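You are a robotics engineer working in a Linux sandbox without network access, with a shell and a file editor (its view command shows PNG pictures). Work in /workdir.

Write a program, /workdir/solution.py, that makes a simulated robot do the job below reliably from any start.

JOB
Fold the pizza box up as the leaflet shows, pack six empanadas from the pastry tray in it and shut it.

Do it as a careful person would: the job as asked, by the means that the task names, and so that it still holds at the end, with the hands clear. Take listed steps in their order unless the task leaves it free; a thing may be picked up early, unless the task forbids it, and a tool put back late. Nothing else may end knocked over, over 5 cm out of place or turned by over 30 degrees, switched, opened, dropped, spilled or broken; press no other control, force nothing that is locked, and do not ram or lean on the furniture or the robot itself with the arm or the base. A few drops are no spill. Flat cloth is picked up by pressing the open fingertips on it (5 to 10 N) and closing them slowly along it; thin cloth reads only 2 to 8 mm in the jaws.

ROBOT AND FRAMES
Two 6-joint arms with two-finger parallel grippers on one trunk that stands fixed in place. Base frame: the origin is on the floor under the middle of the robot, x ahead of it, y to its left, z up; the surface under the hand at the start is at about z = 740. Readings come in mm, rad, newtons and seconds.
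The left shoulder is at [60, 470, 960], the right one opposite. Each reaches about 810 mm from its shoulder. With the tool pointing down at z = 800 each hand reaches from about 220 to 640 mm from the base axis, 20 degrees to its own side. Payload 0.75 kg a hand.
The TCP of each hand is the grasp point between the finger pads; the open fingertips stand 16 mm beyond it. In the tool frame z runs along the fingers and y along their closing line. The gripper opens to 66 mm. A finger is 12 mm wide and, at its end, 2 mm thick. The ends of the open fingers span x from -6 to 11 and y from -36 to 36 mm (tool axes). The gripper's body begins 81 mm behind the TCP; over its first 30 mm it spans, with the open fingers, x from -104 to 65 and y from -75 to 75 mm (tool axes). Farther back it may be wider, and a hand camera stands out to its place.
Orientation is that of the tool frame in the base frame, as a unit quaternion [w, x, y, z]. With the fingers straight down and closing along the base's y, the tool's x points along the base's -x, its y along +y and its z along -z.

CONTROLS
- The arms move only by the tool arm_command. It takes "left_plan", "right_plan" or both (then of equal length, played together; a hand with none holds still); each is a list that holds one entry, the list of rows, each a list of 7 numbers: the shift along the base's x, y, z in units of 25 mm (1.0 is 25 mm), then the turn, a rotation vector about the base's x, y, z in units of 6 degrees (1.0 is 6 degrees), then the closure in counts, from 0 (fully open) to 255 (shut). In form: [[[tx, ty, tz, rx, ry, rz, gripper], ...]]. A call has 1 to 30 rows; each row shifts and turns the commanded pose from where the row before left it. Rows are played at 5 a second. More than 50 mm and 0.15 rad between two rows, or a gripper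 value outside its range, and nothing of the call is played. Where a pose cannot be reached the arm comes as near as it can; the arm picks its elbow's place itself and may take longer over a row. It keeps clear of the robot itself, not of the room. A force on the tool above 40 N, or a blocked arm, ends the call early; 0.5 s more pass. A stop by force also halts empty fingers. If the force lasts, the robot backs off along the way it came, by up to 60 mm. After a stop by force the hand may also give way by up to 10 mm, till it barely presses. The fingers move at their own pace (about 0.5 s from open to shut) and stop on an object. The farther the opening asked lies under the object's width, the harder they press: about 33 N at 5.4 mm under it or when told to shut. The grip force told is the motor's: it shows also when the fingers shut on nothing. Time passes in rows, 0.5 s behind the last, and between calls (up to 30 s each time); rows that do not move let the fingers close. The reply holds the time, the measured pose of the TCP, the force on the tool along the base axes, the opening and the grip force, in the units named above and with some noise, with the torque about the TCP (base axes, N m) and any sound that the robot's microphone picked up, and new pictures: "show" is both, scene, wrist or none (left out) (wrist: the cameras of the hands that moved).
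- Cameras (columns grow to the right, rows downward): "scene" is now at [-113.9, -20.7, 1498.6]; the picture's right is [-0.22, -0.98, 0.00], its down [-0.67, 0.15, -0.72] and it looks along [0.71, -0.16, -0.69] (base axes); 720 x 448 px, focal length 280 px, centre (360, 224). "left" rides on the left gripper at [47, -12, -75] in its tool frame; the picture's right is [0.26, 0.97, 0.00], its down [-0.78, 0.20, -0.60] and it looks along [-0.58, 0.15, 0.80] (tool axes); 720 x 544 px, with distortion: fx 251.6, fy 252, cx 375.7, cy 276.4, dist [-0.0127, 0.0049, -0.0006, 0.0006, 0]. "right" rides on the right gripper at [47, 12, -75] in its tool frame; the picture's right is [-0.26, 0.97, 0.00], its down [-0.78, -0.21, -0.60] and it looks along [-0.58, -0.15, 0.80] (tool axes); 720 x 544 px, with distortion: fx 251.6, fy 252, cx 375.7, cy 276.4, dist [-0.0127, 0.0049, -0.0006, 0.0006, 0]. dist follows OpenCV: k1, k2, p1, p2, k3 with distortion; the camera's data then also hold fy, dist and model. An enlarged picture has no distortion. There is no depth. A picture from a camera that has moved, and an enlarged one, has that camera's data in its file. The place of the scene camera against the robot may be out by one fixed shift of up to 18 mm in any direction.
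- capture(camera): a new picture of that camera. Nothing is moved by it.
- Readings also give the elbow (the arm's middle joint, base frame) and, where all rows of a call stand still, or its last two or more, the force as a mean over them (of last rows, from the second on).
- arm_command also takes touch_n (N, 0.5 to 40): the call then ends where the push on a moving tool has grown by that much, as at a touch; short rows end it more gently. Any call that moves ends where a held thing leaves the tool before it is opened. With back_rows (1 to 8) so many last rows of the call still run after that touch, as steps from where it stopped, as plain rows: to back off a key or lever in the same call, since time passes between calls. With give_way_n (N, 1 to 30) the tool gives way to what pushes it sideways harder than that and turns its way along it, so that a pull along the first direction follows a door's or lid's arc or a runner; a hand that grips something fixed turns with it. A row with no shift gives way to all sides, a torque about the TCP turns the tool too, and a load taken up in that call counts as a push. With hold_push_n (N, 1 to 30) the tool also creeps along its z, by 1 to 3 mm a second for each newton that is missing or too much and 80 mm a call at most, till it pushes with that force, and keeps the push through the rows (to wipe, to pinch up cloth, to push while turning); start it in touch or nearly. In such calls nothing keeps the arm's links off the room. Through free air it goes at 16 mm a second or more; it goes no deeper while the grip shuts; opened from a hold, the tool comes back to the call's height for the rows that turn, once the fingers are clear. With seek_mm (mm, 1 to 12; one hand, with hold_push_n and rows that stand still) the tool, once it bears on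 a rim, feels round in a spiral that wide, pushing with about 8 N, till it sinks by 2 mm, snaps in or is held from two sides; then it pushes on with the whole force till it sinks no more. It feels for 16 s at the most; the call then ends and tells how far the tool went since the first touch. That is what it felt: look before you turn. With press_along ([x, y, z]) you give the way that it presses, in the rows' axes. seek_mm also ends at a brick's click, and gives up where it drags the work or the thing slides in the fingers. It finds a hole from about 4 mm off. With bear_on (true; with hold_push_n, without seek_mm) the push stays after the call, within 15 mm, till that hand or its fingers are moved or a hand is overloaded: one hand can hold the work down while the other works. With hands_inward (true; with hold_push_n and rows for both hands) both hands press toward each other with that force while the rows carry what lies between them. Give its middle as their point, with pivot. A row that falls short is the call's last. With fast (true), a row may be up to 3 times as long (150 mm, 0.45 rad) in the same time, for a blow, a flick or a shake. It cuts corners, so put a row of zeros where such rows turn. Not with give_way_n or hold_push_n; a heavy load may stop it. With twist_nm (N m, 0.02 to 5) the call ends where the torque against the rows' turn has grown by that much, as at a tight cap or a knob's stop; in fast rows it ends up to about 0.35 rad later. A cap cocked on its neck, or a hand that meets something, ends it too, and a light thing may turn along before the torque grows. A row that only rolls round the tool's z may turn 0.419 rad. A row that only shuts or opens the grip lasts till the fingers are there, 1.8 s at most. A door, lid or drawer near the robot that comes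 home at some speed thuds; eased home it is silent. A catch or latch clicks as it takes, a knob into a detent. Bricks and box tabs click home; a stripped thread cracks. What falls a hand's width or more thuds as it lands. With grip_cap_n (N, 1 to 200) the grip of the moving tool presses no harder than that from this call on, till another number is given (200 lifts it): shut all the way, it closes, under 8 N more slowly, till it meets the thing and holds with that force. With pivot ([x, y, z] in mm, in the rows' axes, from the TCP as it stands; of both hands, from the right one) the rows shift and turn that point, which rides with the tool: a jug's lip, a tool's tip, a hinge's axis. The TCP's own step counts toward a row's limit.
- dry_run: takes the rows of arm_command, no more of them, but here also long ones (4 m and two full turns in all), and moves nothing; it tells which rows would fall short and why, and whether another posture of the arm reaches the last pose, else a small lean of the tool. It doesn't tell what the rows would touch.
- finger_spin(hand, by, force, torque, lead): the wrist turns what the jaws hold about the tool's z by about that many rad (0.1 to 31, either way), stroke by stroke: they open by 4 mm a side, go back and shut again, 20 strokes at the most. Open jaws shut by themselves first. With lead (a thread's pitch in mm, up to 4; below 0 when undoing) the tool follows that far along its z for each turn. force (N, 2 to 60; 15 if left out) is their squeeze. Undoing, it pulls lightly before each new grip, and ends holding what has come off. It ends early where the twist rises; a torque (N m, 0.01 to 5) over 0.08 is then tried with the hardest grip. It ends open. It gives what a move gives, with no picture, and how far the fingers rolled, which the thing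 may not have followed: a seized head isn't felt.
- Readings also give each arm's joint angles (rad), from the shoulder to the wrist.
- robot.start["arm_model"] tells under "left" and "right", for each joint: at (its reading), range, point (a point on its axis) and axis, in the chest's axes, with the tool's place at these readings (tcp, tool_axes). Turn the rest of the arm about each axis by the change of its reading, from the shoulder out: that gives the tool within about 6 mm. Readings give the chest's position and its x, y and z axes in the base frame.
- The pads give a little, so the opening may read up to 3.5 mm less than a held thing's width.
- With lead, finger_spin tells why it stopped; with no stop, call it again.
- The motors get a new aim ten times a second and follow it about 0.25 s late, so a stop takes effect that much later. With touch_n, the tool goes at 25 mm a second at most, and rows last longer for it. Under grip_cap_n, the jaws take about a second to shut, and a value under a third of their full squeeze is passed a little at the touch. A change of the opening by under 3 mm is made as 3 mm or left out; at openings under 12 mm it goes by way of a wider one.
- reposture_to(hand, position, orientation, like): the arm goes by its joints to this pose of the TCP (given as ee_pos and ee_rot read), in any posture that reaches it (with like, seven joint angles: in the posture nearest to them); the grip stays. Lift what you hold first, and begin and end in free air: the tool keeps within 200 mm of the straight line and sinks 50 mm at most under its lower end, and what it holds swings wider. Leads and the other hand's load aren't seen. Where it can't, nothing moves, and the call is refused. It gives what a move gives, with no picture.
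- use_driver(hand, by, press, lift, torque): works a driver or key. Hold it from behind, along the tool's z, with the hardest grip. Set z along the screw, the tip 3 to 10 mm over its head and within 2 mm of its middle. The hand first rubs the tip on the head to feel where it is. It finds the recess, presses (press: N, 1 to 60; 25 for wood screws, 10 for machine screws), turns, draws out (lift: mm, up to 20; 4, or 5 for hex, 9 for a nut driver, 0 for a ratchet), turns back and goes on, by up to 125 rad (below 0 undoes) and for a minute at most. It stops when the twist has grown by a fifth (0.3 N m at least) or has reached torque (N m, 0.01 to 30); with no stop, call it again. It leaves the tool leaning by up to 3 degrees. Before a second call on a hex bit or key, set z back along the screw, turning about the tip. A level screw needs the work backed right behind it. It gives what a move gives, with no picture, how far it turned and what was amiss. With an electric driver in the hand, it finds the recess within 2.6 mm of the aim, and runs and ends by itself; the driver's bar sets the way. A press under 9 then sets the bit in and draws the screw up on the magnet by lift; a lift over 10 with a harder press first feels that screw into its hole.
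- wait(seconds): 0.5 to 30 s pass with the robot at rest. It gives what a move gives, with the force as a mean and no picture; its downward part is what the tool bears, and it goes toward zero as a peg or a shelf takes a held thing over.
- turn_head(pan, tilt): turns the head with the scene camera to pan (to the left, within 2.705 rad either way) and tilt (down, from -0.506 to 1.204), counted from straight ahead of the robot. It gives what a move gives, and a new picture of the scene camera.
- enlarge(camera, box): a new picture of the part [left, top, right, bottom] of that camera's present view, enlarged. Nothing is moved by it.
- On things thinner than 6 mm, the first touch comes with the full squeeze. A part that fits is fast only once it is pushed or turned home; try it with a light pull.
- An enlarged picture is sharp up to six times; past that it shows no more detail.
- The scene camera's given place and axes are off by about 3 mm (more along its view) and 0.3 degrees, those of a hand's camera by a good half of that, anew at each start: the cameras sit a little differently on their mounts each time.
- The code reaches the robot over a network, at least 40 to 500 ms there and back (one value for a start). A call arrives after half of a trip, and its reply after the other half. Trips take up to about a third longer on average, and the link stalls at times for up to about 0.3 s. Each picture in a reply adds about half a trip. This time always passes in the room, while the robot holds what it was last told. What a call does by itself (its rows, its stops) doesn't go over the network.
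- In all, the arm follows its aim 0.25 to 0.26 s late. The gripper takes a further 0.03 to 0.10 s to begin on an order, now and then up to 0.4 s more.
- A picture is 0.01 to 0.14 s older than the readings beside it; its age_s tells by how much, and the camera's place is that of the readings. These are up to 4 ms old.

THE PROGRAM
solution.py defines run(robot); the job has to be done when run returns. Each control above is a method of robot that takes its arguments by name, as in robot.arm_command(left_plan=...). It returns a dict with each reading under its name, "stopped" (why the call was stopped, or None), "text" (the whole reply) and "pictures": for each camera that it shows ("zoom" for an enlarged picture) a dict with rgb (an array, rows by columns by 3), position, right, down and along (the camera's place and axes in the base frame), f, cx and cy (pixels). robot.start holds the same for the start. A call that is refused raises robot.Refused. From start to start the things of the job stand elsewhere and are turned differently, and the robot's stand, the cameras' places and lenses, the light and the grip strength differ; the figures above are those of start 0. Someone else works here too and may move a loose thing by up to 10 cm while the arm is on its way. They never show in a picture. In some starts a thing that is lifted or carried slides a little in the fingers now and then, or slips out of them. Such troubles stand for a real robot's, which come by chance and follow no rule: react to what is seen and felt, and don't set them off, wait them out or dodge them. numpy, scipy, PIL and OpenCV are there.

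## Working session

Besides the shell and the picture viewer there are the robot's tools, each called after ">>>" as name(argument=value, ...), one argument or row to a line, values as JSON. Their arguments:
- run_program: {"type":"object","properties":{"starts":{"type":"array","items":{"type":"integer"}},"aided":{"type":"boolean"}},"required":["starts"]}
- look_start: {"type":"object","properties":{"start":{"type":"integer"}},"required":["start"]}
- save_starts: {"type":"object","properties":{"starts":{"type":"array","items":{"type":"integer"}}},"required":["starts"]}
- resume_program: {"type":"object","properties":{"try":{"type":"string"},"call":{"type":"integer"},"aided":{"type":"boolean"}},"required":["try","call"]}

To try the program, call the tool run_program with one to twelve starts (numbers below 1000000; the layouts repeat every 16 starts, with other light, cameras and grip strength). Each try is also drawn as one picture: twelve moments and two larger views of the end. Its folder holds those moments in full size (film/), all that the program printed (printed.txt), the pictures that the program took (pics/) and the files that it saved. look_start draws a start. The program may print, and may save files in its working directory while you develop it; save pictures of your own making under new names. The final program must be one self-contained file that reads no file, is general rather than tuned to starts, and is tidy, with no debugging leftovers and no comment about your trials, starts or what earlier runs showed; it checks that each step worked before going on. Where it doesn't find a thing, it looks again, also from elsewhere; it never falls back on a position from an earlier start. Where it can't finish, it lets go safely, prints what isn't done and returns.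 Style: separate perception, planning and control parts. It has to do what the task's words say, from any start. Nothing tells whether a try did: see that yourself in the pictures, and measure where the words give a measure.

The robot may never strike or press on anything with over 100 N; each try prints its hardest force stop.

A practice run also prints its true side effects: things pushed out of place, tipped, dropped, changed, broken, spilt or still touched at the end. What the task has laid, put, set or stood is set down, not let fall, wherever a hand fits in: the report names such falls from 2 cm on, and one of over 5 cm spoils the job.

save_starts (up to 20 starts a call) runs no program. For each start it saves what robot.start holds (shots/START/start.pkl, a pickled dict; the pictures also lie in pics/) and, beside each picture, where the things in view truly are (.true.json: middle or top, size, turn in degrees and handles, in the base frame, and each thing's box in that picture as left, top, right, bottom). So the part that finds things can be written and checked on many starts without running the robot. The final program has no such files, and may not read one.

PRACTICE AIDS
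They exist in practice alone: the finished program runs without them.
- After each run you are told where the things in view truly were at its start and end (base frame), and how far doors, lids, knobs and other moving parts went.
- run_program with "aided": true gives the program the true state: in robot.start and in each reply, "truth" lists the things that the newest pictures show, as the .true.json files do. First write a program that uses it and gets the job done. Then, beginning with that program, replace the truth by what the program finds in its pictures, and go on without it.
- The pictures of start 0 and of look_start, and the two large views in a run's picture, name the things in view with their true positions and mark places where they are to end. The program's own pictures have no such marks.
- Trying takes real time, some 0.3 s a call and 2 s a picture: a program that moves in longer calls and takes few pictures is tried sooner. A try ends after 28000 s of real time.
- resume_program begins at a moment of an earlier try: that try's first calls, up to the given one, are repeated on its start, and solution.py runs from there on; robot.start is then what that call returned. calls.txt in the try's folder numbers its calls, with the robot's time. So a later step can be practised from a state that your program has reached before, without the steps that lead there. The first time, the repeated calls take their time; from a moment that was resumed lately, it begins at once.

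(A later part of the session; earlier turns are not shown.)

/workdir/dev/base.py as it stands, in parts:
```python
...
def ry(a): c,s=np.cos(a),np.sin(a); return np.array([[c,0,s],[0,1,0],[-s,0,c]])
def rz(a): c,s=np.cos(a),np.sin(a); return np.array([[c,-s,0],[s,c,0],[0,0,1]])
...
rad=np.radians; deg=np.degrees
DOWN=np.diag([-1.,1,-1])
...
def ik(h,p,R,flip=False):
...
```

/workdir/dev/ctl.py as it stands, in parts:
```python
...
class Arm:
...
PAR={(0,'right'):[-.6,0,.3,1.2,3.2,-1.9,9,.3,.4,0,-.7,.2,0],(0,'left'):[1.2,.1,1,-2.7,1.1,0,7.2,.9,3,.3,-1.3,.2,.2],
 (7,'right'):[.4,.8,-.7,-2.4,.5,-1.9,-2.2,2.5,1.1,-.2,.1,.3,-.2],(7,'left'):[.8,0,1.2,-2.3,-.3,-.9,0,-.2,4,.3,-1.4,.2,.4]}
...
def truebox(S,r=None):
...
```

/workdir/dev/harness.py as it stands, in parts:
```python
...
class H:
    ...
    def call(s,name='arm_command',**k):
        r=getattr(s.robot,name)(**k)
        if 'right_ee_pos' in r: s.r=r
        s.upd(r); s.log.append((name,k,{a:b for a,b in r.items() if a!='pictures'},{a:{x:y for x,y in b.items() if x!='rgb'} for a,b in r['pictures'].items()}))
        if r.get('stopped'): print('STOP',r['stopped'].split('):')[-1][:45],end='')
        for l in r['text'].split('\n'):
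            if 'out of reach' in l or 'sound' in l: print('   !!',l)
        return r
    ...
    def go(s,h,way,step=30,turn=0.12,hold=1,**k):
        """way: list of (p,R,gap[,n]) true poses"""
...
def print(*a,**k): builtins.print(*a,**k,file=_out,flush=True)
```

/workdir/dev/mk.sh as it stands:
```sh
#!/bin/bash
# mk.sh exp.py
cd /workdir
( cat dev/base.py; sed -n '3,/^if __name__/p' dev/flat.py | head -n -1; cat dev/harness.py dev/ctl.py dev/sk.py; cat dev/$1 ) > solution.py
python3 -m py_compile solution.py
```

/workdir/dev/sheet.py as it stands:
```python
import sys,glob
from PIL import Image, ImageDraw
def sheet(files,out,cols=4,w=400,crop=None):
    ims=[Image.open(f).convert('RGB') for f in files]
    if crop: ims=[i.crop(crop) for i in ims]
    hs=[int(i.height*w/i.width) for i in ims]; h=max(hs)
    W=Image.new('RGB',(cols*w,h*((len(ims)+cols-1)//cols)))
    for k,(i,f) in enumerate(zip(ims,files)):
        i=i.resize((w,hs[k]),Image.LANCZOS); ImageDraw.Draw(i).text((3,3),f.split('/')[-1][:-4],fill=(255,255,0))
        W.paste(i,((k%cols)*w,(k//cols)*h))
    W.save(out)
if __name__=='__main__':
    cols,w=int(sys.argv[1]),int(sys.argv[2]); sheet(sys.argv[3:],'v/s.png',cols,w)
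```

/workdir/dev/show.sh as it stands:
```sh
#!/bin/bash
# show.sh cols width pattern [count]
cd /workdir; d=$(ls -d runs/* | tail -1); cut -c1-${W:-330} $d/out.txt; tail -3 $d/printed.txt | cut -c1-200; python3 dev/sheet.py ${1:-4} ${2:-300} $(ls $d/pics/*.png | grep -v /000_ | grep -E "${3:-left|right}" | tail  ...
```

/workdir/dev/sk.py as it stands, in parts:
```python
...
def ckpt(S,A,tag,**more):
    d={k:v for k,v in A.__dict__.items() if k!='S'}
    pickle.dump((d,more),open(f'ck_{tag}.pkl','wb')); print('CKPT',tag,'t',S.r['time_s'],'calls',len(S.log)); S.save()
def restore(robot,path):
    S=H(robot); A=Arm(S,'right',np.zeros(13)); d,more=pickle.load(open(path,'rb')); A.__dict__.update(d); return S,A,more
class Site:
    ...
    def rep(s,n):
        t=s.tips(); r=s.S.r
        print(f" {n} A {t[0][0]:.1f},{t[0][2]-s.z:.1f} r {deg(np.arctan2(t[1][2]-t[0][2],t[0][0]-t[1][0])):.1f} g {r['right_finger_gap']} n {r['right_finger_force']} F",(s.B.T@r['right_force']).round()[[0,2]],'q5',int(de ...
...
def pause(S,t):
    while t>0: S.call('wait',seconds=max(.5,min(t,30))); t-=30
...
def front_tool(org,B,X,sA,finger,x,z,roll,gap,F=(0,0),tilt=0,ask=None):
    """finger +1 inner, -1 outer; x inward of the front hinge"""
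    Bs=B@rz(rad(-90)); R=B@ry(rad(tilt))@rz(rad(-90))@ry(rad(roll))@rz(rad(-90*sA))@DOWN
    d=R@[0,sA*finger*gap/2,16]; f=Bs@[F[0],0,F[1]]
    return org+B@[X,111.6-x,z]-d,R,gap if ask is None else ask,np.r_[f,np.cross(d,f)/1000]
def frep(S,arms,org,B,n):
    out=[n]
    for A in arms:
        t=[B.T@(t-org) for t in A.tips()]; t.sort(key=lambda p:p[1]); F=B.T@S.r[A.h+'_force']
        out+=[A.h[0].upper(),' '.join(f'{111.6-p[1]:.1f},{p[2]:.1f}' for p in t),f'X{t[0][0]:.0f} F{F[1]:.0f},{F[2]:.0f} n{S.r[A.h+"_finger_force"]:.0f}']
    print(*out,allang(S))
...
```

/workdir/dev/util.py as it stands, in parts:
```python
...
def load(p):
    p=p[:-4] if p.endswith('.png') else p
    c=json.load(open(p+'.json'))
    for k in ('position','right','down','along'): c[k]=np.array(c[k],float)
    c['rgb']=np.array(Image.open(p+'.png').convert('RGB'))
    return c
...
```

```bash
cd /workdir && W=215 bash dev/show.sh 4 300 "left|right" 12
```

```text
under R 149.9,3.5 149.9,3.5 X74 F1,21 n18 L -31.6,49.4 -85.0,11.9 X-84 F6,3 n0 lbe=84 lfe=77 ls=80 rbe=84 rfe=79 rs=84 wt=33 box 389,-279,741 y0 t0
((0, 39.1, 0), array([-74.,  20.])) R 149.9,3.5 149.9,3.5 X74 F1,20 n18 L -26.2,51.1 -79.5,13.6 X-85 F7,1 n0 fw=1 lbe=84 lfe=77 ls=80 rbe=84 rfe=79 rs=84 wt=34 box 389,-279,741 y0 t0
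((6, 50, 0), array([-68.,  32.])) R 149.9,3.5 149.9,3.5 X74 F0,22 n18 L -12.0,73.8 -65.4,36.2 X-86 F3,-6 n0 fw=13 iw=3 lbe=84 lfe=77 ls=80 rfe=79 rs=84 wt=44 box 389,-279,741 y0 t0
((15, 60, 0), array([-57.,  44.])) R 149.9,3.5 149.9,3.5 X74 F-0,23 n19 L -2.3,86.6 -54.8,48.0 X-86 F2,-4 n0 fw=22 iw=4 lbe=84 lfe=77 ls=80 rbe=84 rfe=79 rs=84 wt=50 box 389,-279,741 y0 t0
((28, 62, 0), array([-45.,  56.])) R 150.0,3.5 150.0,3.5 X74 F-0,21 n18 L 5.4,87.9 -47.3,49.6 X-86 F11,2 n0 fw=22 iw=6 lbe=84 lfe=77 ls=80 rbe=84 rfe=79 rs=84 wt=62 box 389,-279,741 y0 t0
((42, 62, 0), array([-31.,  65.])) R 150.1,3.5 150.1,3.5 X74 F-1,22 n18 L 20.3,100.6 -31.8,61.5 X-87 F11,2 n0 fw=39 iw=6 lbe=84 lfe=77 ls=80 rbe=84 rfe=79 rs=84 wt=60 box 389,-279,741 y0 t0
((58, 62, 0), array([-12.,  71.])) R 150.1,3.5 150.1,3.5 X74 F0,20 n18 L 39.4,112.1 -11.9,71.9 X-85 F11,2 n0 fw=56 iw=6 lbe=84 lfe=80 ls=79 rbe=84 rfe=82 rs=82 wt=60 box 389,-279,741 y0 t0
((72, 62, 0), array([ 5., 72.])) R 150.1,3.5 150.1,3.5 X74 F2,20 n19 L 50.2,109.5 4.4,72.7 X-85 F10,2 n0 fw=68 iw=6 lbe=84 lfe=84 ls=79 rbe=84 rfe=85 rs=81 wt=61 box 389,-279,741 y0 t0
((84, 62, 0), array([21., 70.])) R 150.1,3.5 150.1,3.5 X74 F1,20 n18 L 52.7,96.2 23.3,71.5 X-83 F9,6 n0 fw=81 iw=7 lbe=84 lfe=90 ls=79 rfe=88 rs=81 wt=62 box 389,-279,741 y0 t0
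((92, 64, 0), array([32., 66.])) R 150.1,3.5 150.1,3.5 X74 F1,20 n18 L 49.7,82.5 33.4,68.2 X-81 F5,8 n0 fw=87 iw=9 lbe=84 lfe=99 ls=81 rs=83 wt=64 box 389,-279,741 y0 t0
((92, 78, 0), array([37., 58.])) R 150.1,3.5 150.1,3.5 X74 F1,21 n18 L 42.6,63.6 37.5,59.0 X-78 F-5,8 n0 fw=88 iw=12 lbe=84 lfe=102 ls=85 rs=86 wt=74 box 389,-279,741 y0 t0
((91, 90, 0), array([38., 52.])) R 150.1,3.5 150.1,3.5 X74 F1,21 n18 L 41.1,51.8 35.9,47.0 X-78 F-4,8 n0 fw=86 iw=12 lbe=84 lfe=93 ls=91 rbe=84 rs=90 wt=94 box 389,-279,741 y0 t0
((91, 92, 15), array([37., 42.])) R 150.2,3.5 150.2,3.5 X74 F1,17 n18 L 39.9,48.5 35.4,44.3 X-77 F2,18 n0 fw=86 iw=16 lbe=84 lfe=91 ls=91 rbe=84 rs=90 wt=94 box 389,-279,741 y0 t0
CKPT held t 533.9 calls 35
over R 40.4,85.7 -8.8,78.7 X77 F-4,0 n0 L 39.9,48.2 35.8,44.3 X-78 F-0,17 n0 fw=86 iw=15 lbe=84 ls=91 rbe=84 rs=90 wt=95 box 389,-279,741 y0 t0
R R 37.2,47.3 -12.3,43.1 X74 F1,2 n0 L 40.1,48.0 36.1,44.1 X-78 F-5,16 n0 fw=87 iw=13 lbe=84 ls=91 rbe=84 rs=90 wt=96 box 389,-279,742 y0 t0
R R 33.1,44.7 -3.3,44.7 X74 F3,9 n1 L 40.2,47.7 36.4,44.0 X-77 F-6,15 n0 fw=87 iw=12 lbe=84 ls=91 rbe=84 rs=90 wt=97 box 389,-279,742 y0 t0
R R 31.8,44.2 -4.2,44.2 X75 F-11,22 n9 L 39.9,47.5 35.7,43.5 X-77 F-2,17 n0 bw=-1 fw=87 iw=11 lbe=84 ls=91 rbe=84 rs=90 wt=98 box 390,-279,743 y1 t1
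STOP  the arm was blocked (hand on something outsiL off R 24.6,42.1 -9.9,42.6 X75 F-3,3 n6 L -18.3,45.0 -25.8,39.7 X-77 F10,2 n2 fw=88 iw=23 lbe=84 ls=91 rbe=84 rs=90 wt=98 box 356,-242,743 y-21 t1
R R 22.0,42.5 -9.4,43.0 X76 F-7,2 n12 L -17.6,44.6 -24.8,39.4 X-77 F9,1 n1 fw=88 iw=25 lbe=84 ls=91 rbe=84 rs=90 wt=98 box 358,-243,744 y-20 t1
R R 18.7,42.8 -11.7,43.3 X79 F-10,6 n21 L -18.8,44.8 -26.3,39.4 X-74 F8,0 n2 fw=88 iw=25 lbe=84 ls=91 rbe=84 rs=90 wt=98 box 361,-241,744 y-20 t1
R R 16.7,42.7 -13.2,43.2 X81 F-11,5 n20 L -19.3,44.8 -26.8,39.4 X-72 F11,1 n2 fw=88 iw=25 lbe=84 ls=91 rbe=84 rs=90 wt=98 box 363,-240,744 y-19 t1
R R 15.7,43.1 -14.0,43.6 X80 F-9,4 n19 L -19.1,44.6 -26.6,39.3 X-73 F10,2 n2 fw=88 iw=25 lbe=84 ls=91 rbe=84 rs=90 wt=98 box 363,-240,743 y-19 t1
up R 24.4,130.2 -41.6,132.1 X79 F0,-4 n0 L -15.9,46.9 -22.5,42.2 X-76 F5,3 n0 fw=89 iw=18 lbe=84 ls=90 rbe=84 rs=90 wt=93 box 365,-240,741 y-17 t0
CKPT lock t 559.6 calls 57
```

View /workdir/v/s.png

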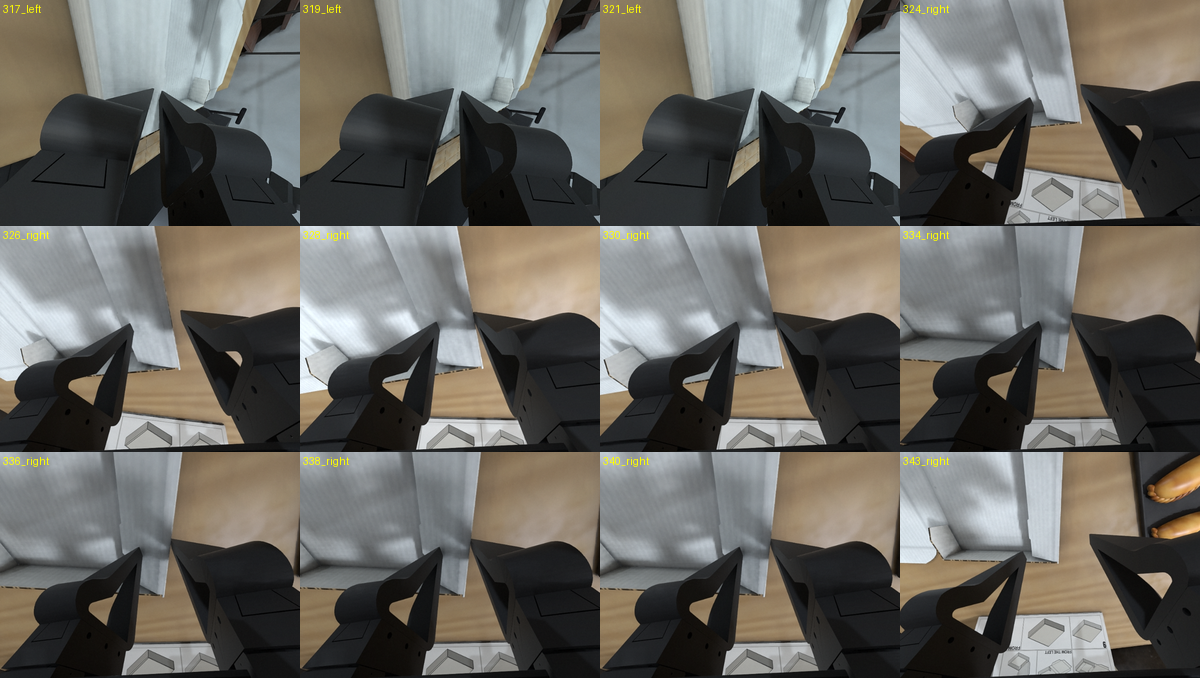

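```bash
cd /workdir && cat > dev/e31.py <<'EOF'
def run(robot):
    S,A,m=restore(robot,'/workdir/runs/042_start3/ck_held.pkl'); L=Arm(S,'left',PAR[3,'left']); L.__dict__.update(m['L'])
    org,yaw=truebox(S); B=rz(rad(yaw)); rep=lambda n:frep(S,(A,L),org,B,n)
    Rt=lambda *a,**k:front_tool(org,B,75,-1,1,*a,tilt=8,**k)
    A.go([Rt(150,3,10,0),Rt(150,90,10,0)],hold=0); A.go([Rt(41,85,0,56)],free=True); A.go([Rt(41,56,0,56)],free=True); rep('over')
    for x,z,g,N in ((41,42,56,4),(40,36,54,10),(38,30,50,12),(35,25,45,10)):
        A.go([Rt(x,z,0,g,(0,-N))],step=6,show='wrist'); rep('R')
    A.go([Rt(33,25,0,35,(0,-7))],step=6,show='wrist',grip_cap_n=30); rep('B')
    p,R=L.goal; L.go([(p+[0,0,60],R,L.gap),(p+[0,120,110],R,L.gap)]); rep('L off')
    for x,z,g,N in ((26,25,28,5),(18,25,19.5,4),(12,25,13.5,3),(8,25,9.6,3)):
        A.go([Rt(x,z,0,g,(0,-N),ask=max(0,g-4))],step=6,show='wrist',hold=2); rep('R')
    A.go([Rt(8,25,0,9.6,(0,-8),ask=0)],hold=3,show='wrist'); rep('shut')
    p,R=A.goal; A.go([(p,R,30)],hold=2); A.go([(p+[0,0,90],R,66)],show='both'); rep('up')
    ckpt(S,A,'lock',L={k:v for k,v in L.__dict__.items() if k!='S'})
EOF
bash dev/mk.sh e31.py; grep -E " 533.9 s" runs/042_start3/calls.txt
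```

```text
274 533.9 s arm_command
```

>>> resume_program(
  try="runs/042_start3",
  call=275,
  aided=true,
)

```text
start 3: the program ran to its end; ended at 560 s after 30 calls; force stops 0; side effects: none; picture: runs/043_start3/film.png
truly, at the start (base frame, mm): pizza box middle [447.0, -328.0, 741.0], turned -178.0 degrees; empanada middle [448.0, 58.0, 758.0], turned -75.0 degrees; pizza box inside top [447.0, -330.0, 743.0], turned -178.0 degrees; empanada middle [367.0, 41.0, 758.0], turned -81.0 degrees; empanada middle [529.0, 75.0, 758.0], turned -82.0 degrees; empanada middle [506.0, 189.0, 758.0], turned -76.0 degrees; empanada middle [343.0, 155.0, 758.0], turned -74.0 degrees; empanada middle [424.0, 172.0, 758.0], turned -80.0 degrees; pastry tray middle [437.0, 115.0, 746.0], turned -78.0 degrees; pizza box right front ear middle [291.0, -197.0, 741.0], turned to 0.0 degrees (shut 90.0, open 0.0); pizza box wall top middle [440.0, -164.0, 741.0], turned to -0.0 degrees (shut 90.0, open 0.0); pizza box inner wall middle [439.0, -137.0, 741.0], turned to 0.0 degrees (shut 90.0, open 0.0); pizza box front wall middle [442.0, -192.0, 741.0], turned to -0.0 degrees (shut 90.0, open 0.0); pizza box right side middle [296.0, -334.0, 741.0], turned to 0.0 degrees (shut 90.0, open 0.0); pizza box left front ear middle [592.0, -185.0, 741.0], turned to 0.0 degrees (shut 90.0, open 0.0); pizza box right back ear middle [302.0, -470.0, 741.0], turned to 0.0 degrees (shut 90.0, open 0.0)
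truly, at the end (base frame, mm): pizza box middle [397.0, -269.0, 741.0], turned -179.0 degrees; empanada middle [448.0, 58.0, 758.0], turned -75.0 degrees; pizza box inside top [397.0, -270.0, 743.0], turned -179.0 degrees; empanada middle [367.0, 41.0, 758.0], turned -81.0 degrees; empanada middle [529.0, 75.0, 758.0], turned -82.0 degrees; empanada middle [506.0, 189.0, 758.0], turned -76.0 degrees; empanada middle [343.0, 155.0, 758.0], turned -74.0 degrees; empanada middle [424.0, 172.0, 758.0], turned -80.0 degrees; pizza box inner wall middle [394.0, -147.0, 800.0], turned to 35.5 degrees (shut 90.0, open 0.0); pizza box left front ear middle [494.0, -155.0, 768.0], turned to 83.3 degrees (shut 90.0, open 0.0); pizza box wall top middle [394.0, -127.0, 783.0], turned to 56.9 degrees (shut 90.0, open 0.0); pizza box front wall middle [394.0, -141.0, 760.0], turned to 50.1 degrees (shut 90.0, open 0.0); pizza box left side middle [526.0, -265.0, 766.0], turned to 85.2 degrees (shut 90.0, open 0.0); pizza box right front ear middle [296.0, -160.0, 768.0], turned to 84.2 degrees (shut 90.0, open 0.0); pizza box left back ear middle [501.0, -377.0, 768.0], turned to 84.3 degrees (shut 90.0, open 0.0); pizza box right side middle [269.0, -272.0, 766.0], turned to 86.3 degrees (shut 90.0, open 0.0)
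truly, parts that move: pizza box right front ear turns from 90 (shut) to 0 (open) degrees: 0 at the start, 0 to 98.1 on the way, 84.2 at the end; pizza box wall top turns from 90 (shut) to 0 (open) degrees: -0 at the start, -0 to 97.8 on the way, 56.9 at the end; pizza box inner wall turns from 90 (shut) to 0 (open) degrees: 0 at the start, 0 to 64.9 on the way, 35.5 at the end; pizza box front wall turns from 90 (shut) to 0 (open) degrees: -0 at the start, -0 to 88.8 on the way, 50.1 at the end; pizza box right side turns from 90 (shut) to 0 (open) degrees: 0 at the start, 0 to 90.3 on the way, 86.3 at the end; pizza box left front ear turns from 90 (shut) to 0 (open) degrees: 0 at the start, 0 to 89.6 on the way, 83.3 at the end; pizza box right back ear turns from 90 (shut) to 0 (open) degrees: 0 at the start, 0 to 83.6 on the way, 83.6 at the end; pizza box lid turns from 90 (shut) to 0 (open) degrees: 0 at the start, 0 to 0 on the way, 0 at the end
```

```bash
cd /workdir && W=215 bash dev/show.sh 4 300 "left|right" 12
```

```text
over R 40.8,56.5 -14.9,56.5 X74 F1,2 n0 L 39.5,48.1 35.5,44.3 X-78 F-2,16 n0 fw=87 iw=14 lfe=90 ls=91 rbe=84 rfe=89 rs=90 wt=95 box 389,-279,742 y0 t0
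R R 40.6,42.4 -15.4,42.3 X73 F0,8 n0 L 39.6,47.7 35.8,44.0 X-77 F-3,16 n0 fw=87 iw=13 lfe=90 ls=91 rbe=84 rfe=89 rs=90 wt=96 box 389,-279,742 y0 t0
R R 40.0,42.0 -13.7,41.8 X73 F-4,21 n2 L 39.4,47.4 35.6,43.7 X-77 F-2,17 n0 fw=87 iw=12 lfe=90 ls=91 rbe=84 rfe=90 rs=90 wt=98 box 389,-279,742 y1 t0
R R 38.5,28.4 -11.2,28.2 X73 F2,7 n0 L 39.6,47.3 35.9,43.7 X-77 F-2,17 n0 fw=88 iw=33 lfe=90 ls=91 rbe=84 rfe=90 rs=90 wt=97 box 389,-279,742 y0 t0
R R 37.2,19.7 -7.9,19.1 X73 F-3,6 n1 L 39.6,47.2 35.9,43.6 X-77 F-3,16 n0 fw=88 iw=40 lfe=90 ls=91 rbe=84 rfe=90 rs=90 wt=97 box 390,-278,742 y1 t0
STOP  the held thing left the tool; the commanded B R 33.2,19.0 -3.0,19.0 X73 F-0,6 n4 L 41.3,48.7 36.1,43.6 X-78 F-1,3 n0 fw=88 iw=45 lfe=90 ls=91 rbe=84 rfe=90 rs=90 wt=97 box 389,-278,742 y0 t0
L off R 33.1,19.0 -3.1,19.0 X73 F-1,1 n4 L -56.2,210.2 -61.7,204.0 X-74 F-6,0 n0 fw=88 iw=45 lbe=84 lfe=90 ls=91 rfe=90 rs=90 wt=97 box 389,-278,742 y0 t0
STOP  the held thing left the tool; the commanded R R 23.5,24.4 -0.3,24.3 X75 F-1,-1 n6 L -55.8,210.5 -61.2,204.3 X-75 F-3,0 n0 fw=89 iw=59 lbe=84 lfe=90 ls=91 rfe=90 rs=90 wt=97 box 393,-281,744 y1 t1
R R 18.0,28.1 -2.6,28.2 X76 F-0,1 n22 L -55.8,210.5 -61.2,204.3 X-75 F-1,1 n0 fw=89 iw=63 lbe=84 lfe=90 ls=91 rfe=90 rs=90 wt=96 box 394,-278,746 y1 t2
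R R 14.7,30.1 -5.8,30.3 X78 F-3,0 n22 L -55.7,210.5 -61.2,204.3 X-75 F-1,0 n0 fw=89 iw=64 lbe=84 lfe=90 ls=91 rfe=90 rs=90 wt=96 box 396,-275,748 y1 t2
R R 12.8,31.2 -7.6,31.4 X78 F-4,1 n21 L -55.7,210.5 -61.2,204.3 X-75 F-1,1 n0 fw=89 iw=64 lbe=84 lfe=90 ls=91 rfe=90 rs=90 wt=95 box 396,-273,748 y1 t3
shut R 12.4,27.7 -8.0,27.7 X76 F1,3 n21 L -55.7,210.5 -61.2,204.3 X-75 F-1,-0 n0 fw=89 iw=65 lbe=84 lfe=90 ls=91 rfe=90 rs=90 wt=95 box 394,-273,746 y2 t2
up R 32.6,125.2 -33.2,126.4 X79 F-1,-3 n0 L -55.7,210.5 -61.2,204.3 X-75 F-2,-0 n0 fw=50 iw=36 lbe=84 lfe=83 ls=85 rfe=84 rs=86 wt=57 box 397,-269,741 y1 t0
CKPT lock t 559.5 calls 30
```

View /workdir/v/s.png

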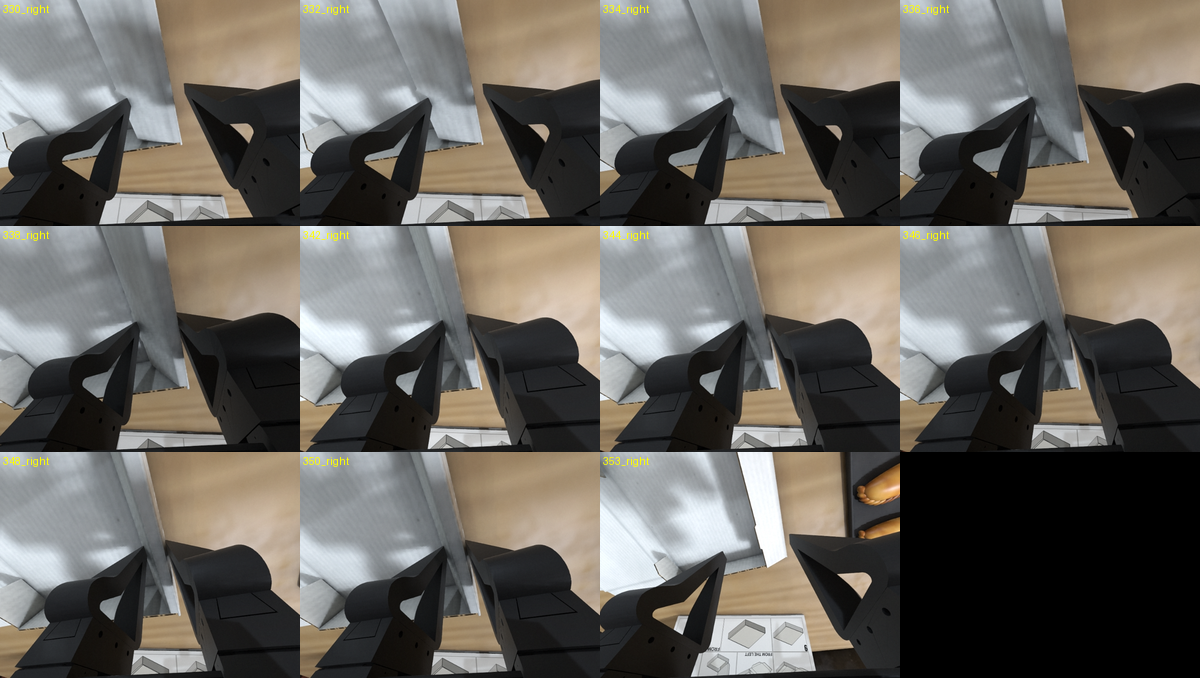

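```bash
cd /workdir && cat > dev/e32.py <<'EOF'
def run(robot):
    S,A,m=restore(robot,'/workdir/runs/042_start3/ck_held.pkl'); L=Arm(S,'left',PAR[3,'left']); L.__dict__.update(m['L'])
    org,yaw=truebox(S); B=rz(rad(yaw)); rep=lambda n:frep(S,(A,),org,B,n)
    Rt=lambda *a,**k:front_tool(org,B,75,-1,1,*a,tilt=8,**k)
    A.go([Rt(150,3,10,0),Rt(150,90,10,0)],hold=0); A.go([Rt(41,85,0,56)],free=True); A.go([Rt(41,56,0,56)],free=True)
    A.go([Rt(x,z,0,g,(0,-N)) for x,z,g,N in ((41,42,56,4),(40,36,54,10),(38,30,50,12),(35,24,45,10))],step=6); rep('R')
    A.go([Rt(33,22,0,36,(0,-7))],step=6,grip_cap_n=200); rep('B')
    p,R=L.goal; L.go([(p+[0,0,60],R,L.gap),(p+[0,120,110],R,L.gap)]); rep('L off')
    for x,z,g,N in ((30,15,32,9),(26,11,28,11),(23,9,25,11),(23,9,25,11)):
        A.go([Rt(x,z,0,g,(0,-N),ask=max(0,g-3))],step=6,hold=2); rep('R')
    A.go([Rt(22,9,0,23,(0,-10),ask=0)],hold=4,show='wrist'); rep('shut')
    pause(S,8); rep('wait')
    for ro in (-8,-16,-8,0,-10,-20,0):
        g=S.r['right_finger_gap']
        A.go([Rt(g*np.cos(rad(ro))-1.5,8-g*np.sin(rad(ro)),ro,g,(0,-6),ask=0)],hold=4,show='wrist'); rep(ro)
    p,R=A.goal; A.go([(p,R,30)],hold=2); A.go([(p+[0,0,90],R,66)],show='both'); rep('up')
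    ckpt(S,A,'lock',L={k:v for k,v in L.__dict__.items() if k!='S'})
EOF
bash dev/mk.sh e32.py
```

```text
(no output)
```

>>> resume_program(
  try="runs/042_start3",
  call=275,
  aided=true,
)

```text
start 3: the program ran to its end; ended at 580 s after 39 calls; force stops 0; side effects: none; picture: runs/044_start3/film.png
truly, at the start (base frame, mm): pizza box middle [447.0, -328.0, 741.0], turned -178.0 degrees; empanada middle [448.0, 58.0, 758.0], turned -75.0 degrees; pizza box inside top [447.0, -330.0, 743.0], turned -178.0 degrees; empanada middle [367.0, 41.0, 758.0], turned -81.0 degrees; empanada middle [529.0, 75.0, 758.0], turned -82.0 degrees; empanada middle [506.0, 189.0, 758.0], turned -76.0 degrees; empanada middle [343.0, 155.0, 758.0], turned -74.0 degrees; empanada middle [424.0, 172.0, 758.0], turned -80.0 degrees; pastry tray middle [437.0, 115.0, 746.0], turned -78.0 degrees; pizza box right front ear middle [291.0, -197.0, 741.0], turned to 0.0 degrees (shut 90.0, open 0.0); pizza box wall top middle [440.0, -164.0, 741.0], turned to -0.0 degrees (shut 90.0, open 0.0); pizza box inner wall middle [439.0, -137.0, 741.0], turned to 0.0 degrees (shut 90.0, open 0.0); pizza box front wall middle [442.0, -192.0, 741.0], turned to -0.0 degrees (shut 90.0, open 0.0); pizza box right side middle [296.0, -334.0, 741.0], turned to 0.0 degrees (shut 90.0, open 0.0); pizza box left front ear middle [592.0, -185.0, 741.0], turned to 0.0 degrees (shut 90.0, open 0.0); pizza box right back ear middle [302.0, -470.0, 741.0], turned to 0.0 degrees (shut 90.0, open 0.0)
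truly, at the end (base frame, mm): pizza box middle [398.0, -281.0, 741.0], turned -177.0 degrees; empanada middle [448.0, 58.0, 758.0], turned -75.0 degrees; pizza box inside top [398.0, -283.0, 743.0], turned -177.0 degrees; empanada middle [367.0, 41.0, 758.0], turned -81.0 degrees; empanada middle [529.0, 75.0, 758.0], turned -82.0 degrees; empanada middle [506.0, 189.0, 758.0], turned -76.0 degrees; empanada middle [343.0, 155.0, 758.0], turned -74.0 degrees; empanada middle [424.0, 172.0, 758.0], turned -80.0 degrees; pizza box wall top middle [393.0, -173.0, 792.0], turned to 70.8 degrees (shut 90.0, open 0.0); pizza box inner wall middle [393.0, -178.0, 769.0], turned to 103.4 degrees (shut 90.0, open 0.0); pizza box front wall middle [393.0, -170.0, 766.0], turned to 89.4 degrees (shut 90.0, open 0.0); pizza box left side middle [524.0, -276.0, 766.0], turned to 90.1 degrees (shut 90.0, open 0.0); pizza box left back ear middle [502.0, -388.0, 766.0], turned to 84.3 degrees (shut 90.0, open 0.0); pizza box right side middle [271.0, -287.0, 766.0], turned to 90.1 degrees (shut 90.0, open 0.0); pizza box back wall middle [404.0, -417.0, 741.0], turned to -0.0 degrees (shut 90.0, open 0.0); pizza box right back ear middle [304.0, -397.0, 766.0], turned to 83.6 degrees (shut 90.0, open 0.0)
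truly, parts that move: pizza box right front ear turns from 90 (shut) to 0 (open) degrees: 0 at the start, 0 to 0 on the way, 0 at the end; pizza box wall top turns from 90 (shut) to 0 (open) degrees: -0 at the start, -0 to 97.3 on the way, 70.8 at the end; pizza box inner wall turns from 90 (shut) to 0 (open) degrees: 0 at the start, 0 to 103.4 on the way, 103.4 at the end; pizza box front wall turns from 90 (shut) to 0 (open) degrees: -0 at the start, -0 to 89.4 on the way, 89.4 at the end; pizza box right side turns from 90 (shut) to 0 (open) degrees: 0 at the start, 0 to 90.3 on the way, 90.1 at the end; pizza box left front ear turns from 90 (shut) to 0 (open) degrees: 0 at the start, 0 to 91.3 on the way, 89.6 at the end; pizza box right back ear turns from 90 (shut) to 0 (open) degrees: 0 at the start, 0 to 83.6 on the way, 83.6 at the end; pizza box left side turns from 90 (shut) to 0 (open) degrees: 90.7 at the start, 90.1 to 90.7 on the way, 90.1 at the end
```

```bash
cd /workdir && W=215 bash dev/show.sh 4 300 "left|right" 8
```

```text
R R 35.4,27.3 -9.5,27.2 X75 F-2,8 n0 fw=88 iw=35 lbe=84 lfe=90 ls=91 rbe=84 rs=90 wt=97 box 393,-276,741 y1 t0
STOP  the held thing left the tool; the commanded B R 33.2,19.8 -3.2,19.9 X75 F2,2 n7 fw=88 iw=45 lbe=84 lfe=90 ls=91 rbe=84 rs=90 wt=97 box 391,-278,741 y0 t0
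L off R 33.3,19.9 -3.2,20.0 X75 F-1,2 n0 fw=88 iw=48 lbe=84 lfe=90 ls=91 rs=90 wt=97 box 389,-279,741 y-1 t0
R R 29.1,17.8 -0.5,17.8 X75 F1,6 n2 fw=88 iw=53 lbe=84 lfe=90 ls=91 rs=90 wt=97 box 389,-279,741 y-1 t0
STOP  the held thing left the tool; the commanded R R 25.5,15.7 -1.3,15.7 X76 F-0,3 n2 fw=89 iw=58 lbe=84 lfe=90 ls=91 rs=90 wt=97 box 391,-279,741 y-1 t0
R R 23.1,15.8 -0.1,15.8 X77 F-5,12 n5 fw=89 iw=62 lbe=84 lfe=90 ls=91 rs=90 wt=97 box 391,-280,741 y0 t0
R R 23.1,15.8 -0.1,15.8 X77 F-6,12 n5 fw=89 iw=62 lbe=84 lfe=90 ls=91 rs=90 wt=97 box 391,-280,741 y0 t0
shut R 22.1,15.9 -0.1,15.9 X77 F-2,4 n20 fw=89 iw=65 lbe=84 ls=91 rbe=84 rs=90 wt=95 box 391,-280,741 y0 t0
wait R 21.4,15.7 0.0,15.8 X76 F-1,5 n19 fw=89 iw=69 lbe=84 ls=90 rbe=84 rs=90 wt=92 box 391,-280,741 y0 t0
-8 R 14.1,17.9 -2.3,15.7 X77 F-4,1 n21 fw=89 iw=88 lbe=84 ls=90 rbe=84 rs=90 wt=80 box 393,-279,742 y1 t0
-16 R 10.8,19.4 -3.4,15.6 X77 F-6,4 n17 bw=-3 fw=89 iw=96 lbe=84 ls=90 rbe=84 rs=90 wt=75 box 395,-280,753 y2 t6
-8 R 11.9,18.0 -2.3,16.1 X78 F3,3 n16 fw=89 iw=96 lbe=84 ls=90 rbe=84 rs=90 wt=75 box 396,-279,742 y2 t0
0 R 12.0,17.4 -2.4,17.5 X78 F4,3 n17 fw=89 iw=97 lbe=84 ls=90 rbe=84 rs=90 wt=74 box 396,-279,741 y2 t0
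-10 R 10.0,18.8 -2.6,16.7 X78 F-2,4 n23 bw=-2 fw=89 iw=101 lbe=84 ls=90 rbe=84 rs=90 wt=72 box 396,-280,745 y2 t2
-20 R 7.9,20.7 -3.8,16.7 X78 F-6,2 n23 bw=-3 fw=89 iw=102 lbe=84 ls=90 rbe=84 rs=90 wt=71 box 399,-281,763 y3 t11
0 R 10.7,17.0 -1.5,17.1 X78 F3,3 n23 fw=89 iw=103 lbe=84 ls=90 rbe=84 rs=90 wt=71 box 398,-281,741 y3 t0
up R 36.1,109.2 -29.9,110.0 X82 F-1,-4 n0 fw=89 iw=103 lbe=84 ls=90 rbe=84 rs=90 wt=71 box 398,-281,741 y3 t0
CKPT lock t 580.0 calls 39
```

```bash
cd /workdir && cat > dev/e33.py <<'EOF'
def run(robot):
    S,A,m=restore(robot,'/workdir/runs/044_start3/ck_lock.pkl')
    org,yaw=truebox(S); B=rz(rad(yaw)); rep=lambda n:frep(S,(A,),org,B,n)
    Rt=lambda *a,**k:front_tool(org,B,30,-1,1,*a,**k)
    A.go([Rt(20,75,0,30)],free=True); A.go([Rt(20,18,0,30)],free=True); A.go([Rt(20,6,0,30)],free=True); rep('in')
    A.go([Rt(11,6,0,12,(0,-2),ask=0)],hold=5,show='wrist'); rep('shut')
    pause(S,5); rep('wait')
    for ro in (-8,0,-8,0):
        g=S.r['right_finger_gap']
        A.go([Rt(g*np.cos(rad(ro))-1.5,6-g*np.sin(rad(ro)),ro,g,(0,-3),ask=0)],hold=4,show='wrist'); rep(ro)
    p,R=A.goal; A.go([(p,R,30)],hold=2); A.go([(p+[0,0,75],R,30)],show='wrist'); rep('up')
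    org,yaw=truebox(S); B=rz(rad(yaw))
    A.go([Rt(5,70,0,0)],free=True); A.go([Rt(5,60,0,0)],free=True)
    for N in (8,14,20,26):
        A.go([Rt(5,53,0,0,(0,-N))],hold=4,show='wrist'); rep(N)
    A.go([Rt(5,53,0,0),Rt(5,110,0,66)],show='both'); rep('up')
    ckpt(S,A,'lock',**m)
EOF
bash dev/mk.sh e33.py; tail -2 runs/044_start3/calls.txt
```

```text
313 580.0 s arm_command
314 580.2 s capture
```

>>> resume_program(
  try="runs/044_start3",
  call=313,
  aided=true,
)

```text
start 3: the program ran to its end; ended at 614 s after 33 calls; force stops 0; side effects: none; picture: runs/045_start3/film.png
truly, at the start (base frame, mm): pizza box middle [447.0, -328.0, 741.0], turned -178.0 degrees; empanada middle [448.0, 58.0, 758.0], turned -75.0 degrees; pizza box inside top [447.0, -330.0, 743.0], turned -178.0 degrees; empanada middle [367.0, 41.0, 758.0], turned -81.0 degrees; empanada middle [529.0, 75.0, 758.0], turned -82.0 degrees; empanada middle [506.0, 189.0, 758.0], turned -76.0 degrees; empanada middle [343.0, 155.0, 758.0], turned -74.0 degrees; empanada middle [424.0, 172.0, 758.0], turned -80.0 degrees; pastry tray middle [437.0, 115.0, 746.0], turned -78.0 degrees; pizza box right front ear middle [291.0, -197.0, 741.0], turned to 0.0 degrees (shut 90.0, open 0.0); pizza box wall top middle [440.0, -164.0, 741.0], turned to -0.0 degrees (shut 90.0, open 0.0); pizza box inner wall middle [439.0, -137.0, 741.0], turned to 0.0 degrees (shut 90.0, open 0.0); pizza box front wall middle [442.0, -192.0, 741.0], turned to -0.0 degrees (shut 90.0, open 0.0); pizza box right side middle [296.0, -334.0, 741.0], turned to 0.0 degrees (shut 90.0, open 0.0); pizza box left front ear middle [592.0, -185.0, 741.0], turned to 0.0 degrees (shut 90.0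, open 0.0); pizza box right back ear middle [302.0, -470.0, 741.0], turned to 0.0 degrees (shut 90.0, open 0.0)
truly, at the end (base frame, mm): pizza box middle [399.0, -268.0, 742.0], turned -177.0 degrees; empanada middle [448.0, 58.0, 758.0], turned -75.0 degrees; pizza box inside top [399.0, -269.0, 743.0], turned -177.0 degrees; empanada middle [367.0, 41.0, 758.0], turned -81.0 degrees; empanada middle [529.0, 75.0, 758.0], turned -82.0 degrees; empanada middle [506.0, 189.0, 758.0], turned -76.0 degrees; empanada middle [343.0, 155.0, 758.0], turned -74.0 degrees; empanada middle [424.0, 172.0, 758.0], turned -80.0 degrees; pizza box wall top middle [394.0, -159.0, 790.0], turned to 93.3 degrees (shut 90.0, open 0.0); pizza box front wall middle [394.0, -156.0, 766.0], turned to 89.4 degrees (shut 90.0, open 0.0); pizza box inner wall middle [394.0, -163.0, 766.0], turned to 85.9 degrees (shut 90.0, open 0.0); pizza box left side middle [526.0, -262.0, 766.0], turned to 89.6 degrees (shut 90.0, open 0.0); pizza box right side middle [273.0, -273.0, 766.0], turned to 89.9 degrees (shut 90.0, open 0.0); pizza box left back ear middle [503.0, -374.0, 766.0], turned to 84.2 degrees (shut 90.0, open 0.0); pastry tray middle [437.0, 115.0, 746.0], turned -78.0 degrees; pizza box right back ear middle [305.0, -383.0, 766.0], turned to 83.5 degrees (shut 90.0, open 0.0)
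truly, parts that move: pizza box right front ear turns from 90 (shut) to 0 (open) degrees: 0 at the start, 0 to 0 on the way, 0 at the end; pizza box wall top turns from 90 (shut) to 0 (open) degrees: -0 at the start, -0 to 97.3 on the way, 93.3 at the end; pizza box inner wall turns from 90 (shut) to 0 (open) degrees: 0 at the start, 0 to 109.3 on the way, 85.9 at the end; pizza box front wall turns from 90 (shut) to 0 (open) degrees: -0 at the start, -0 to 90.1 on the way, 89.4 at the end; pizza box right side turns from 90 (shut) to 0 (open) degrees: 0 at the start, 0 to 90.3 on the way, 89.9 at the end; pizza box left front ear turns from 90 (shut) to 0 (open) degrees: 0 at the start, 0 to 91.3 on the way, 89.6 at the end; pizza box right back ear turns from 90 (shut) to 0 (open) degrees: 0 at the start, 0 to 83.6 on the way, 83.5 at the end; pizza box left side turns from 90 (shut) to 0 (open) degrees: 90.7 at the start, 88.8 to 90.7 on the way, 89.6 at the end
```

```bash
cd /workdir && W=215 bash dev/show.sh 4 300 "left|right" 12
```

```text
in R 19.8,5.8 -10.1,5.8 X29 F2,3 n0 fw=89 iw=103 lbe=84 ls=90 rbe=84 rs=90 wt=71 box 398,-281,741 y3 t0
shut R 8.8,5.4 0.6,5.4 X29 F1,5 n23 fw=90 iw=109 lbe=84 ls=90 rbe=84 rs=90 wt=71 box 397,-283,742 y2 t0
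wait R 8.8,5.4 0.6,5.4 X29 F1,4 n23 fw=90 iw=109 lbe=84 ls=90 rbe=84 rs=90 wt=71 box 397,-283,742 y2 t0
-8 R 8.5,6.3 0.2,5.2 X29 F-4,3 n23 bw=-3 fw=90 iw=109 lbe=84 ls=90 rbe=84 rs=90 wt=71 box 398,-283,755 y2 t7
0 R 8.5,5.5 0.3,5.5 X30 F5,-0 n23 fw=90 iw=107 lbe=84 ls=90 rbe=84 rs=90 wt=73 box 399,-283,742 y2 t0
-8 R 8.7,6.5 0.4,5.3 X30 F-4,3 n23 bw=-3 fw=90 iw=107 lbe=84 ls=90 rbe=84 rs=90 wt=73 box 398,-283,755 y2 t7
0 R 9.3,5.5 1.1,5.5 X30 F3,-1 n23 fw=90 iw=105 lbe=84 ls=90 rbe=84 rs=90 wt=75 box 398,-284,742 y2 t0
up R 20.9,82.2 -9.3,82.3 X33 F0,-3 n0 fw=90 iw=103 lbe=84 ls=90 rbe=84 rs=90 wt=76 box 398,-283,742 y2 t0
8 R 7.9,52.6 7.9,52.6 X28 F-1,12 n17 fw=90 iw=97 lbe=84 ls=89 rbe=84 rs=90 wt=82 box 398,-283,742 y2 t0
14 R 8.0,52.3 8.0,52.3 X28 F-3,16 n17 fw=90 iw=97 lbe=84 ls=89 rbe=84 rs=90 wt=82 box 398,-283,742 y2 t0
20 R 8.1,51.9 8.1,51.9 X28 F0,18 n16 fw=90 iw=94 lbe=84 ls=89 rbe=84 rs=90 wt=86 box 398,-283,742 y2 t0
26 R 8.8,50.7 8.8,50.7 X28 F-1,26 n17 fw=90 iw=87 lbe=84 ls=90 rbe=84 rs=90 wt=93 box 398,-283,742 y2 t0
up R 2.6,110.3 -63.4,110.1 X28 F-0,-2 n0 fw=89 iw=86 lbe=84 ls=90 rbe=84 rs=90 wt=93 box 399,-268,742 y3 t0
CKPT lock t 613.4 calls 33
```

```bash
cd /workdir && python3 - <<'EOF'
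import pickle
log=pickle.load(open('runs/045_start3/log.pkl','rb'))
keys=set()
for i,(n,k,r,_) in enumerate(log):
    for l in r['text'].split('\n'):
        h=l.split(':')[0][:40]
        if h not in keys: keys.add(h); print(i,l[:160])
print(log[-2][2].keys())
EOF
ls runs/045_start3/film | head -20
```

```text
0 taken
1 time_s: 581.4
1 left_ee_pos: [321.5, -87.6, 950.4]
1 left_ee_rot: [0.409, 0.907, -0.01, 0.099]
1 left_force: [-0.9, 1.5, -1.5]
1 left_ft_torque: [-0.08, -0.06, 0.06]
1 left_finger_gap: 8.4
1 left_finger_force: 0.1
1 left_joint angles: [1.063, 0.483, 0.0, 1.492, 0.611, 0.38, -2.583]
1 left_elbow: [153.1, 301.9, 1197.9]
1 right_ee_pos: [424.1, -171.2, 842.1]
1 right_ee_rot: [-0.008, 0.035, 0.999, 0.034]
1 right_force: [6.0, 4.6, -1.4]
1 right_ft_torque: [-0.07, 0.11, -0.02]
1 right_finger_gap: 29.9
1 right_finger_force: 0.0
1 right_joint angles: [0.661, 0.532, 0.0, 1.552, 0.073, 1.03, 0.693]
1 right_elbow: [220.9, -345.0, 1188.1]
1 right joints allow a turn about the tool's z of: [2.269, -3.665]
1 chest position: [-0.0, -0.1, 960.2]
1 chest axes: [[1.0, 0.0, 0.0], [0.0, 1.0, 0.0], [0.0, 0.0, 1.0]]
1 head pan, tilt: [-0.187, 0.838]
5 left_mean force: [-0.85, 1.66, -0.69]
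5 right_mean force: [-0.05, 1.44, 4.76]
23 heard: click, click
dict_keys(['stopped', 'text', 'time_s', 'left_ee_pos', 'left_ee_rot', 'left_force', 'left_ft_torque', 'left_finger_gap', 'left_finger_force', 'left_joint angles', 'left_elbow', 'right_ee_pos', 'right_ee_rot', 'right_force', 'right_ft_torque', 'right_finger_gap', 'right_finger_force', 'right_joint angles', 'right_elbow', "right joints allow a turn about the tool's z of", 'chest position', 'chest axes', 'head pan, tilt', 'truth'])
00_534s.png
01_580s.png
02_580s.png
03_586s.png
04_594s.png
05_597s.png
06_599s.png
07_602s.png
08_608s.png
09_611s.png
10_613s.png
11_614s.png
```

View /workdir/v/s.png

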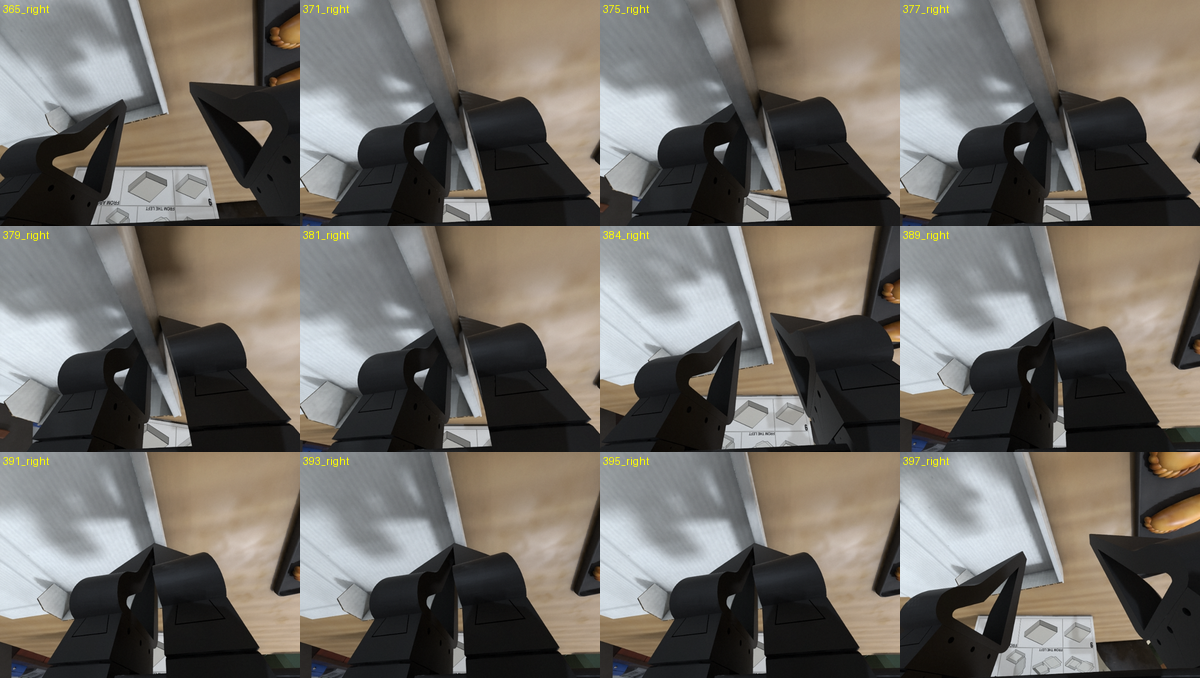

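```bash
cd /workdir && sed -i "s/if 'out of reach' in l or 'sound' in l: print('   !!',l)/if 'out of reach' in l or 'heard' in l: print('   !!',l[:150])/" dev/harness.py && python3 - <<'EOF'
import sys; sys.path.insert(0,'/workdir/dev')
from base import *
for name,c,P,ang in (('far',(420,-340),(122,-335),180),('near',(430,-340),(-122,-335),0),('flap',(420,-320),(0,-374),90),('flap',(420,-320),(40,-374),90)):
  for sA in (1,-1):
    out=[]
    for a,ro,g in ((15,-3,62),(15,25,55),(15,45,48),(45,45,20)):
        B=rz(rad(ang)); R=B@ry(rad(ro))@rz(rad(-90*sA))@DOWN; p=np.array([c[0]+P[0],c[1]+P[1],743.])+B@[a,0,0]-R@[0,sA*g/2,16]
        out.append(deg(ik('right',p,R)).round().astype(int).tolist())
    print(name,sA,*out)
EOF
```

```text
far 1 [-22, 54, 61, -1, 67, -111] [-27, 39, 95, 26, 26, -139] [-32, 37, 110, 108, 23, 137] [-35, 35, 118, 116, 27, 125]
far -1 [-22, 54, 61, -1, 67, 69] [-27, 39, 95, 26, 26, 41] [-32, 37, 110, 108, 23, -43] [-35, 35, 118, 116, 27, -55]
near 1 [-43, 20, 132, 5, 26, 43] [-32, 31, 112, -15, 60, 68] [-27, 43, 95, -19, 84, 72] [-25, 50, 84, -17, 89, 72]
near -1 [-43, 20, 132, 5, 26, -137] [-32, 31, 112, -15, 60, -112] [-27, 43, 95, -19, 84, -108] [-25, 50, 84, -17, 89, -108]
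flap 1 [-35, 36, 98, 3, 47, -37] [-22, 31, 112, -42, 36, 13] [-12, 35, 116, -72, 47, 48] [-5, 36, 117, -69, 49, 52]
flap -1 [-35, 36, 98, 3, 47, 143] [-22, 31, 112, -42, 36, -167] [-12, 35, 116, -72, 47, -132] [-5, 36, 117, -69, 49, -128]
flap 1 [-32, 41, 89, 3, 52, -34] [-20, 35, 102, -38, 40, 9] [-10, 39, 106, -66, 49, 42] [-5, 40, 107, -64, 51, 46]
flap -1 [-32, 41, 89, 3, 52, 146] [-20, 35, 102, -38, 40, -171] [-10, 39, 106, -66, 49, -138] [-5, 40, 107, -64, 51, -134]
```

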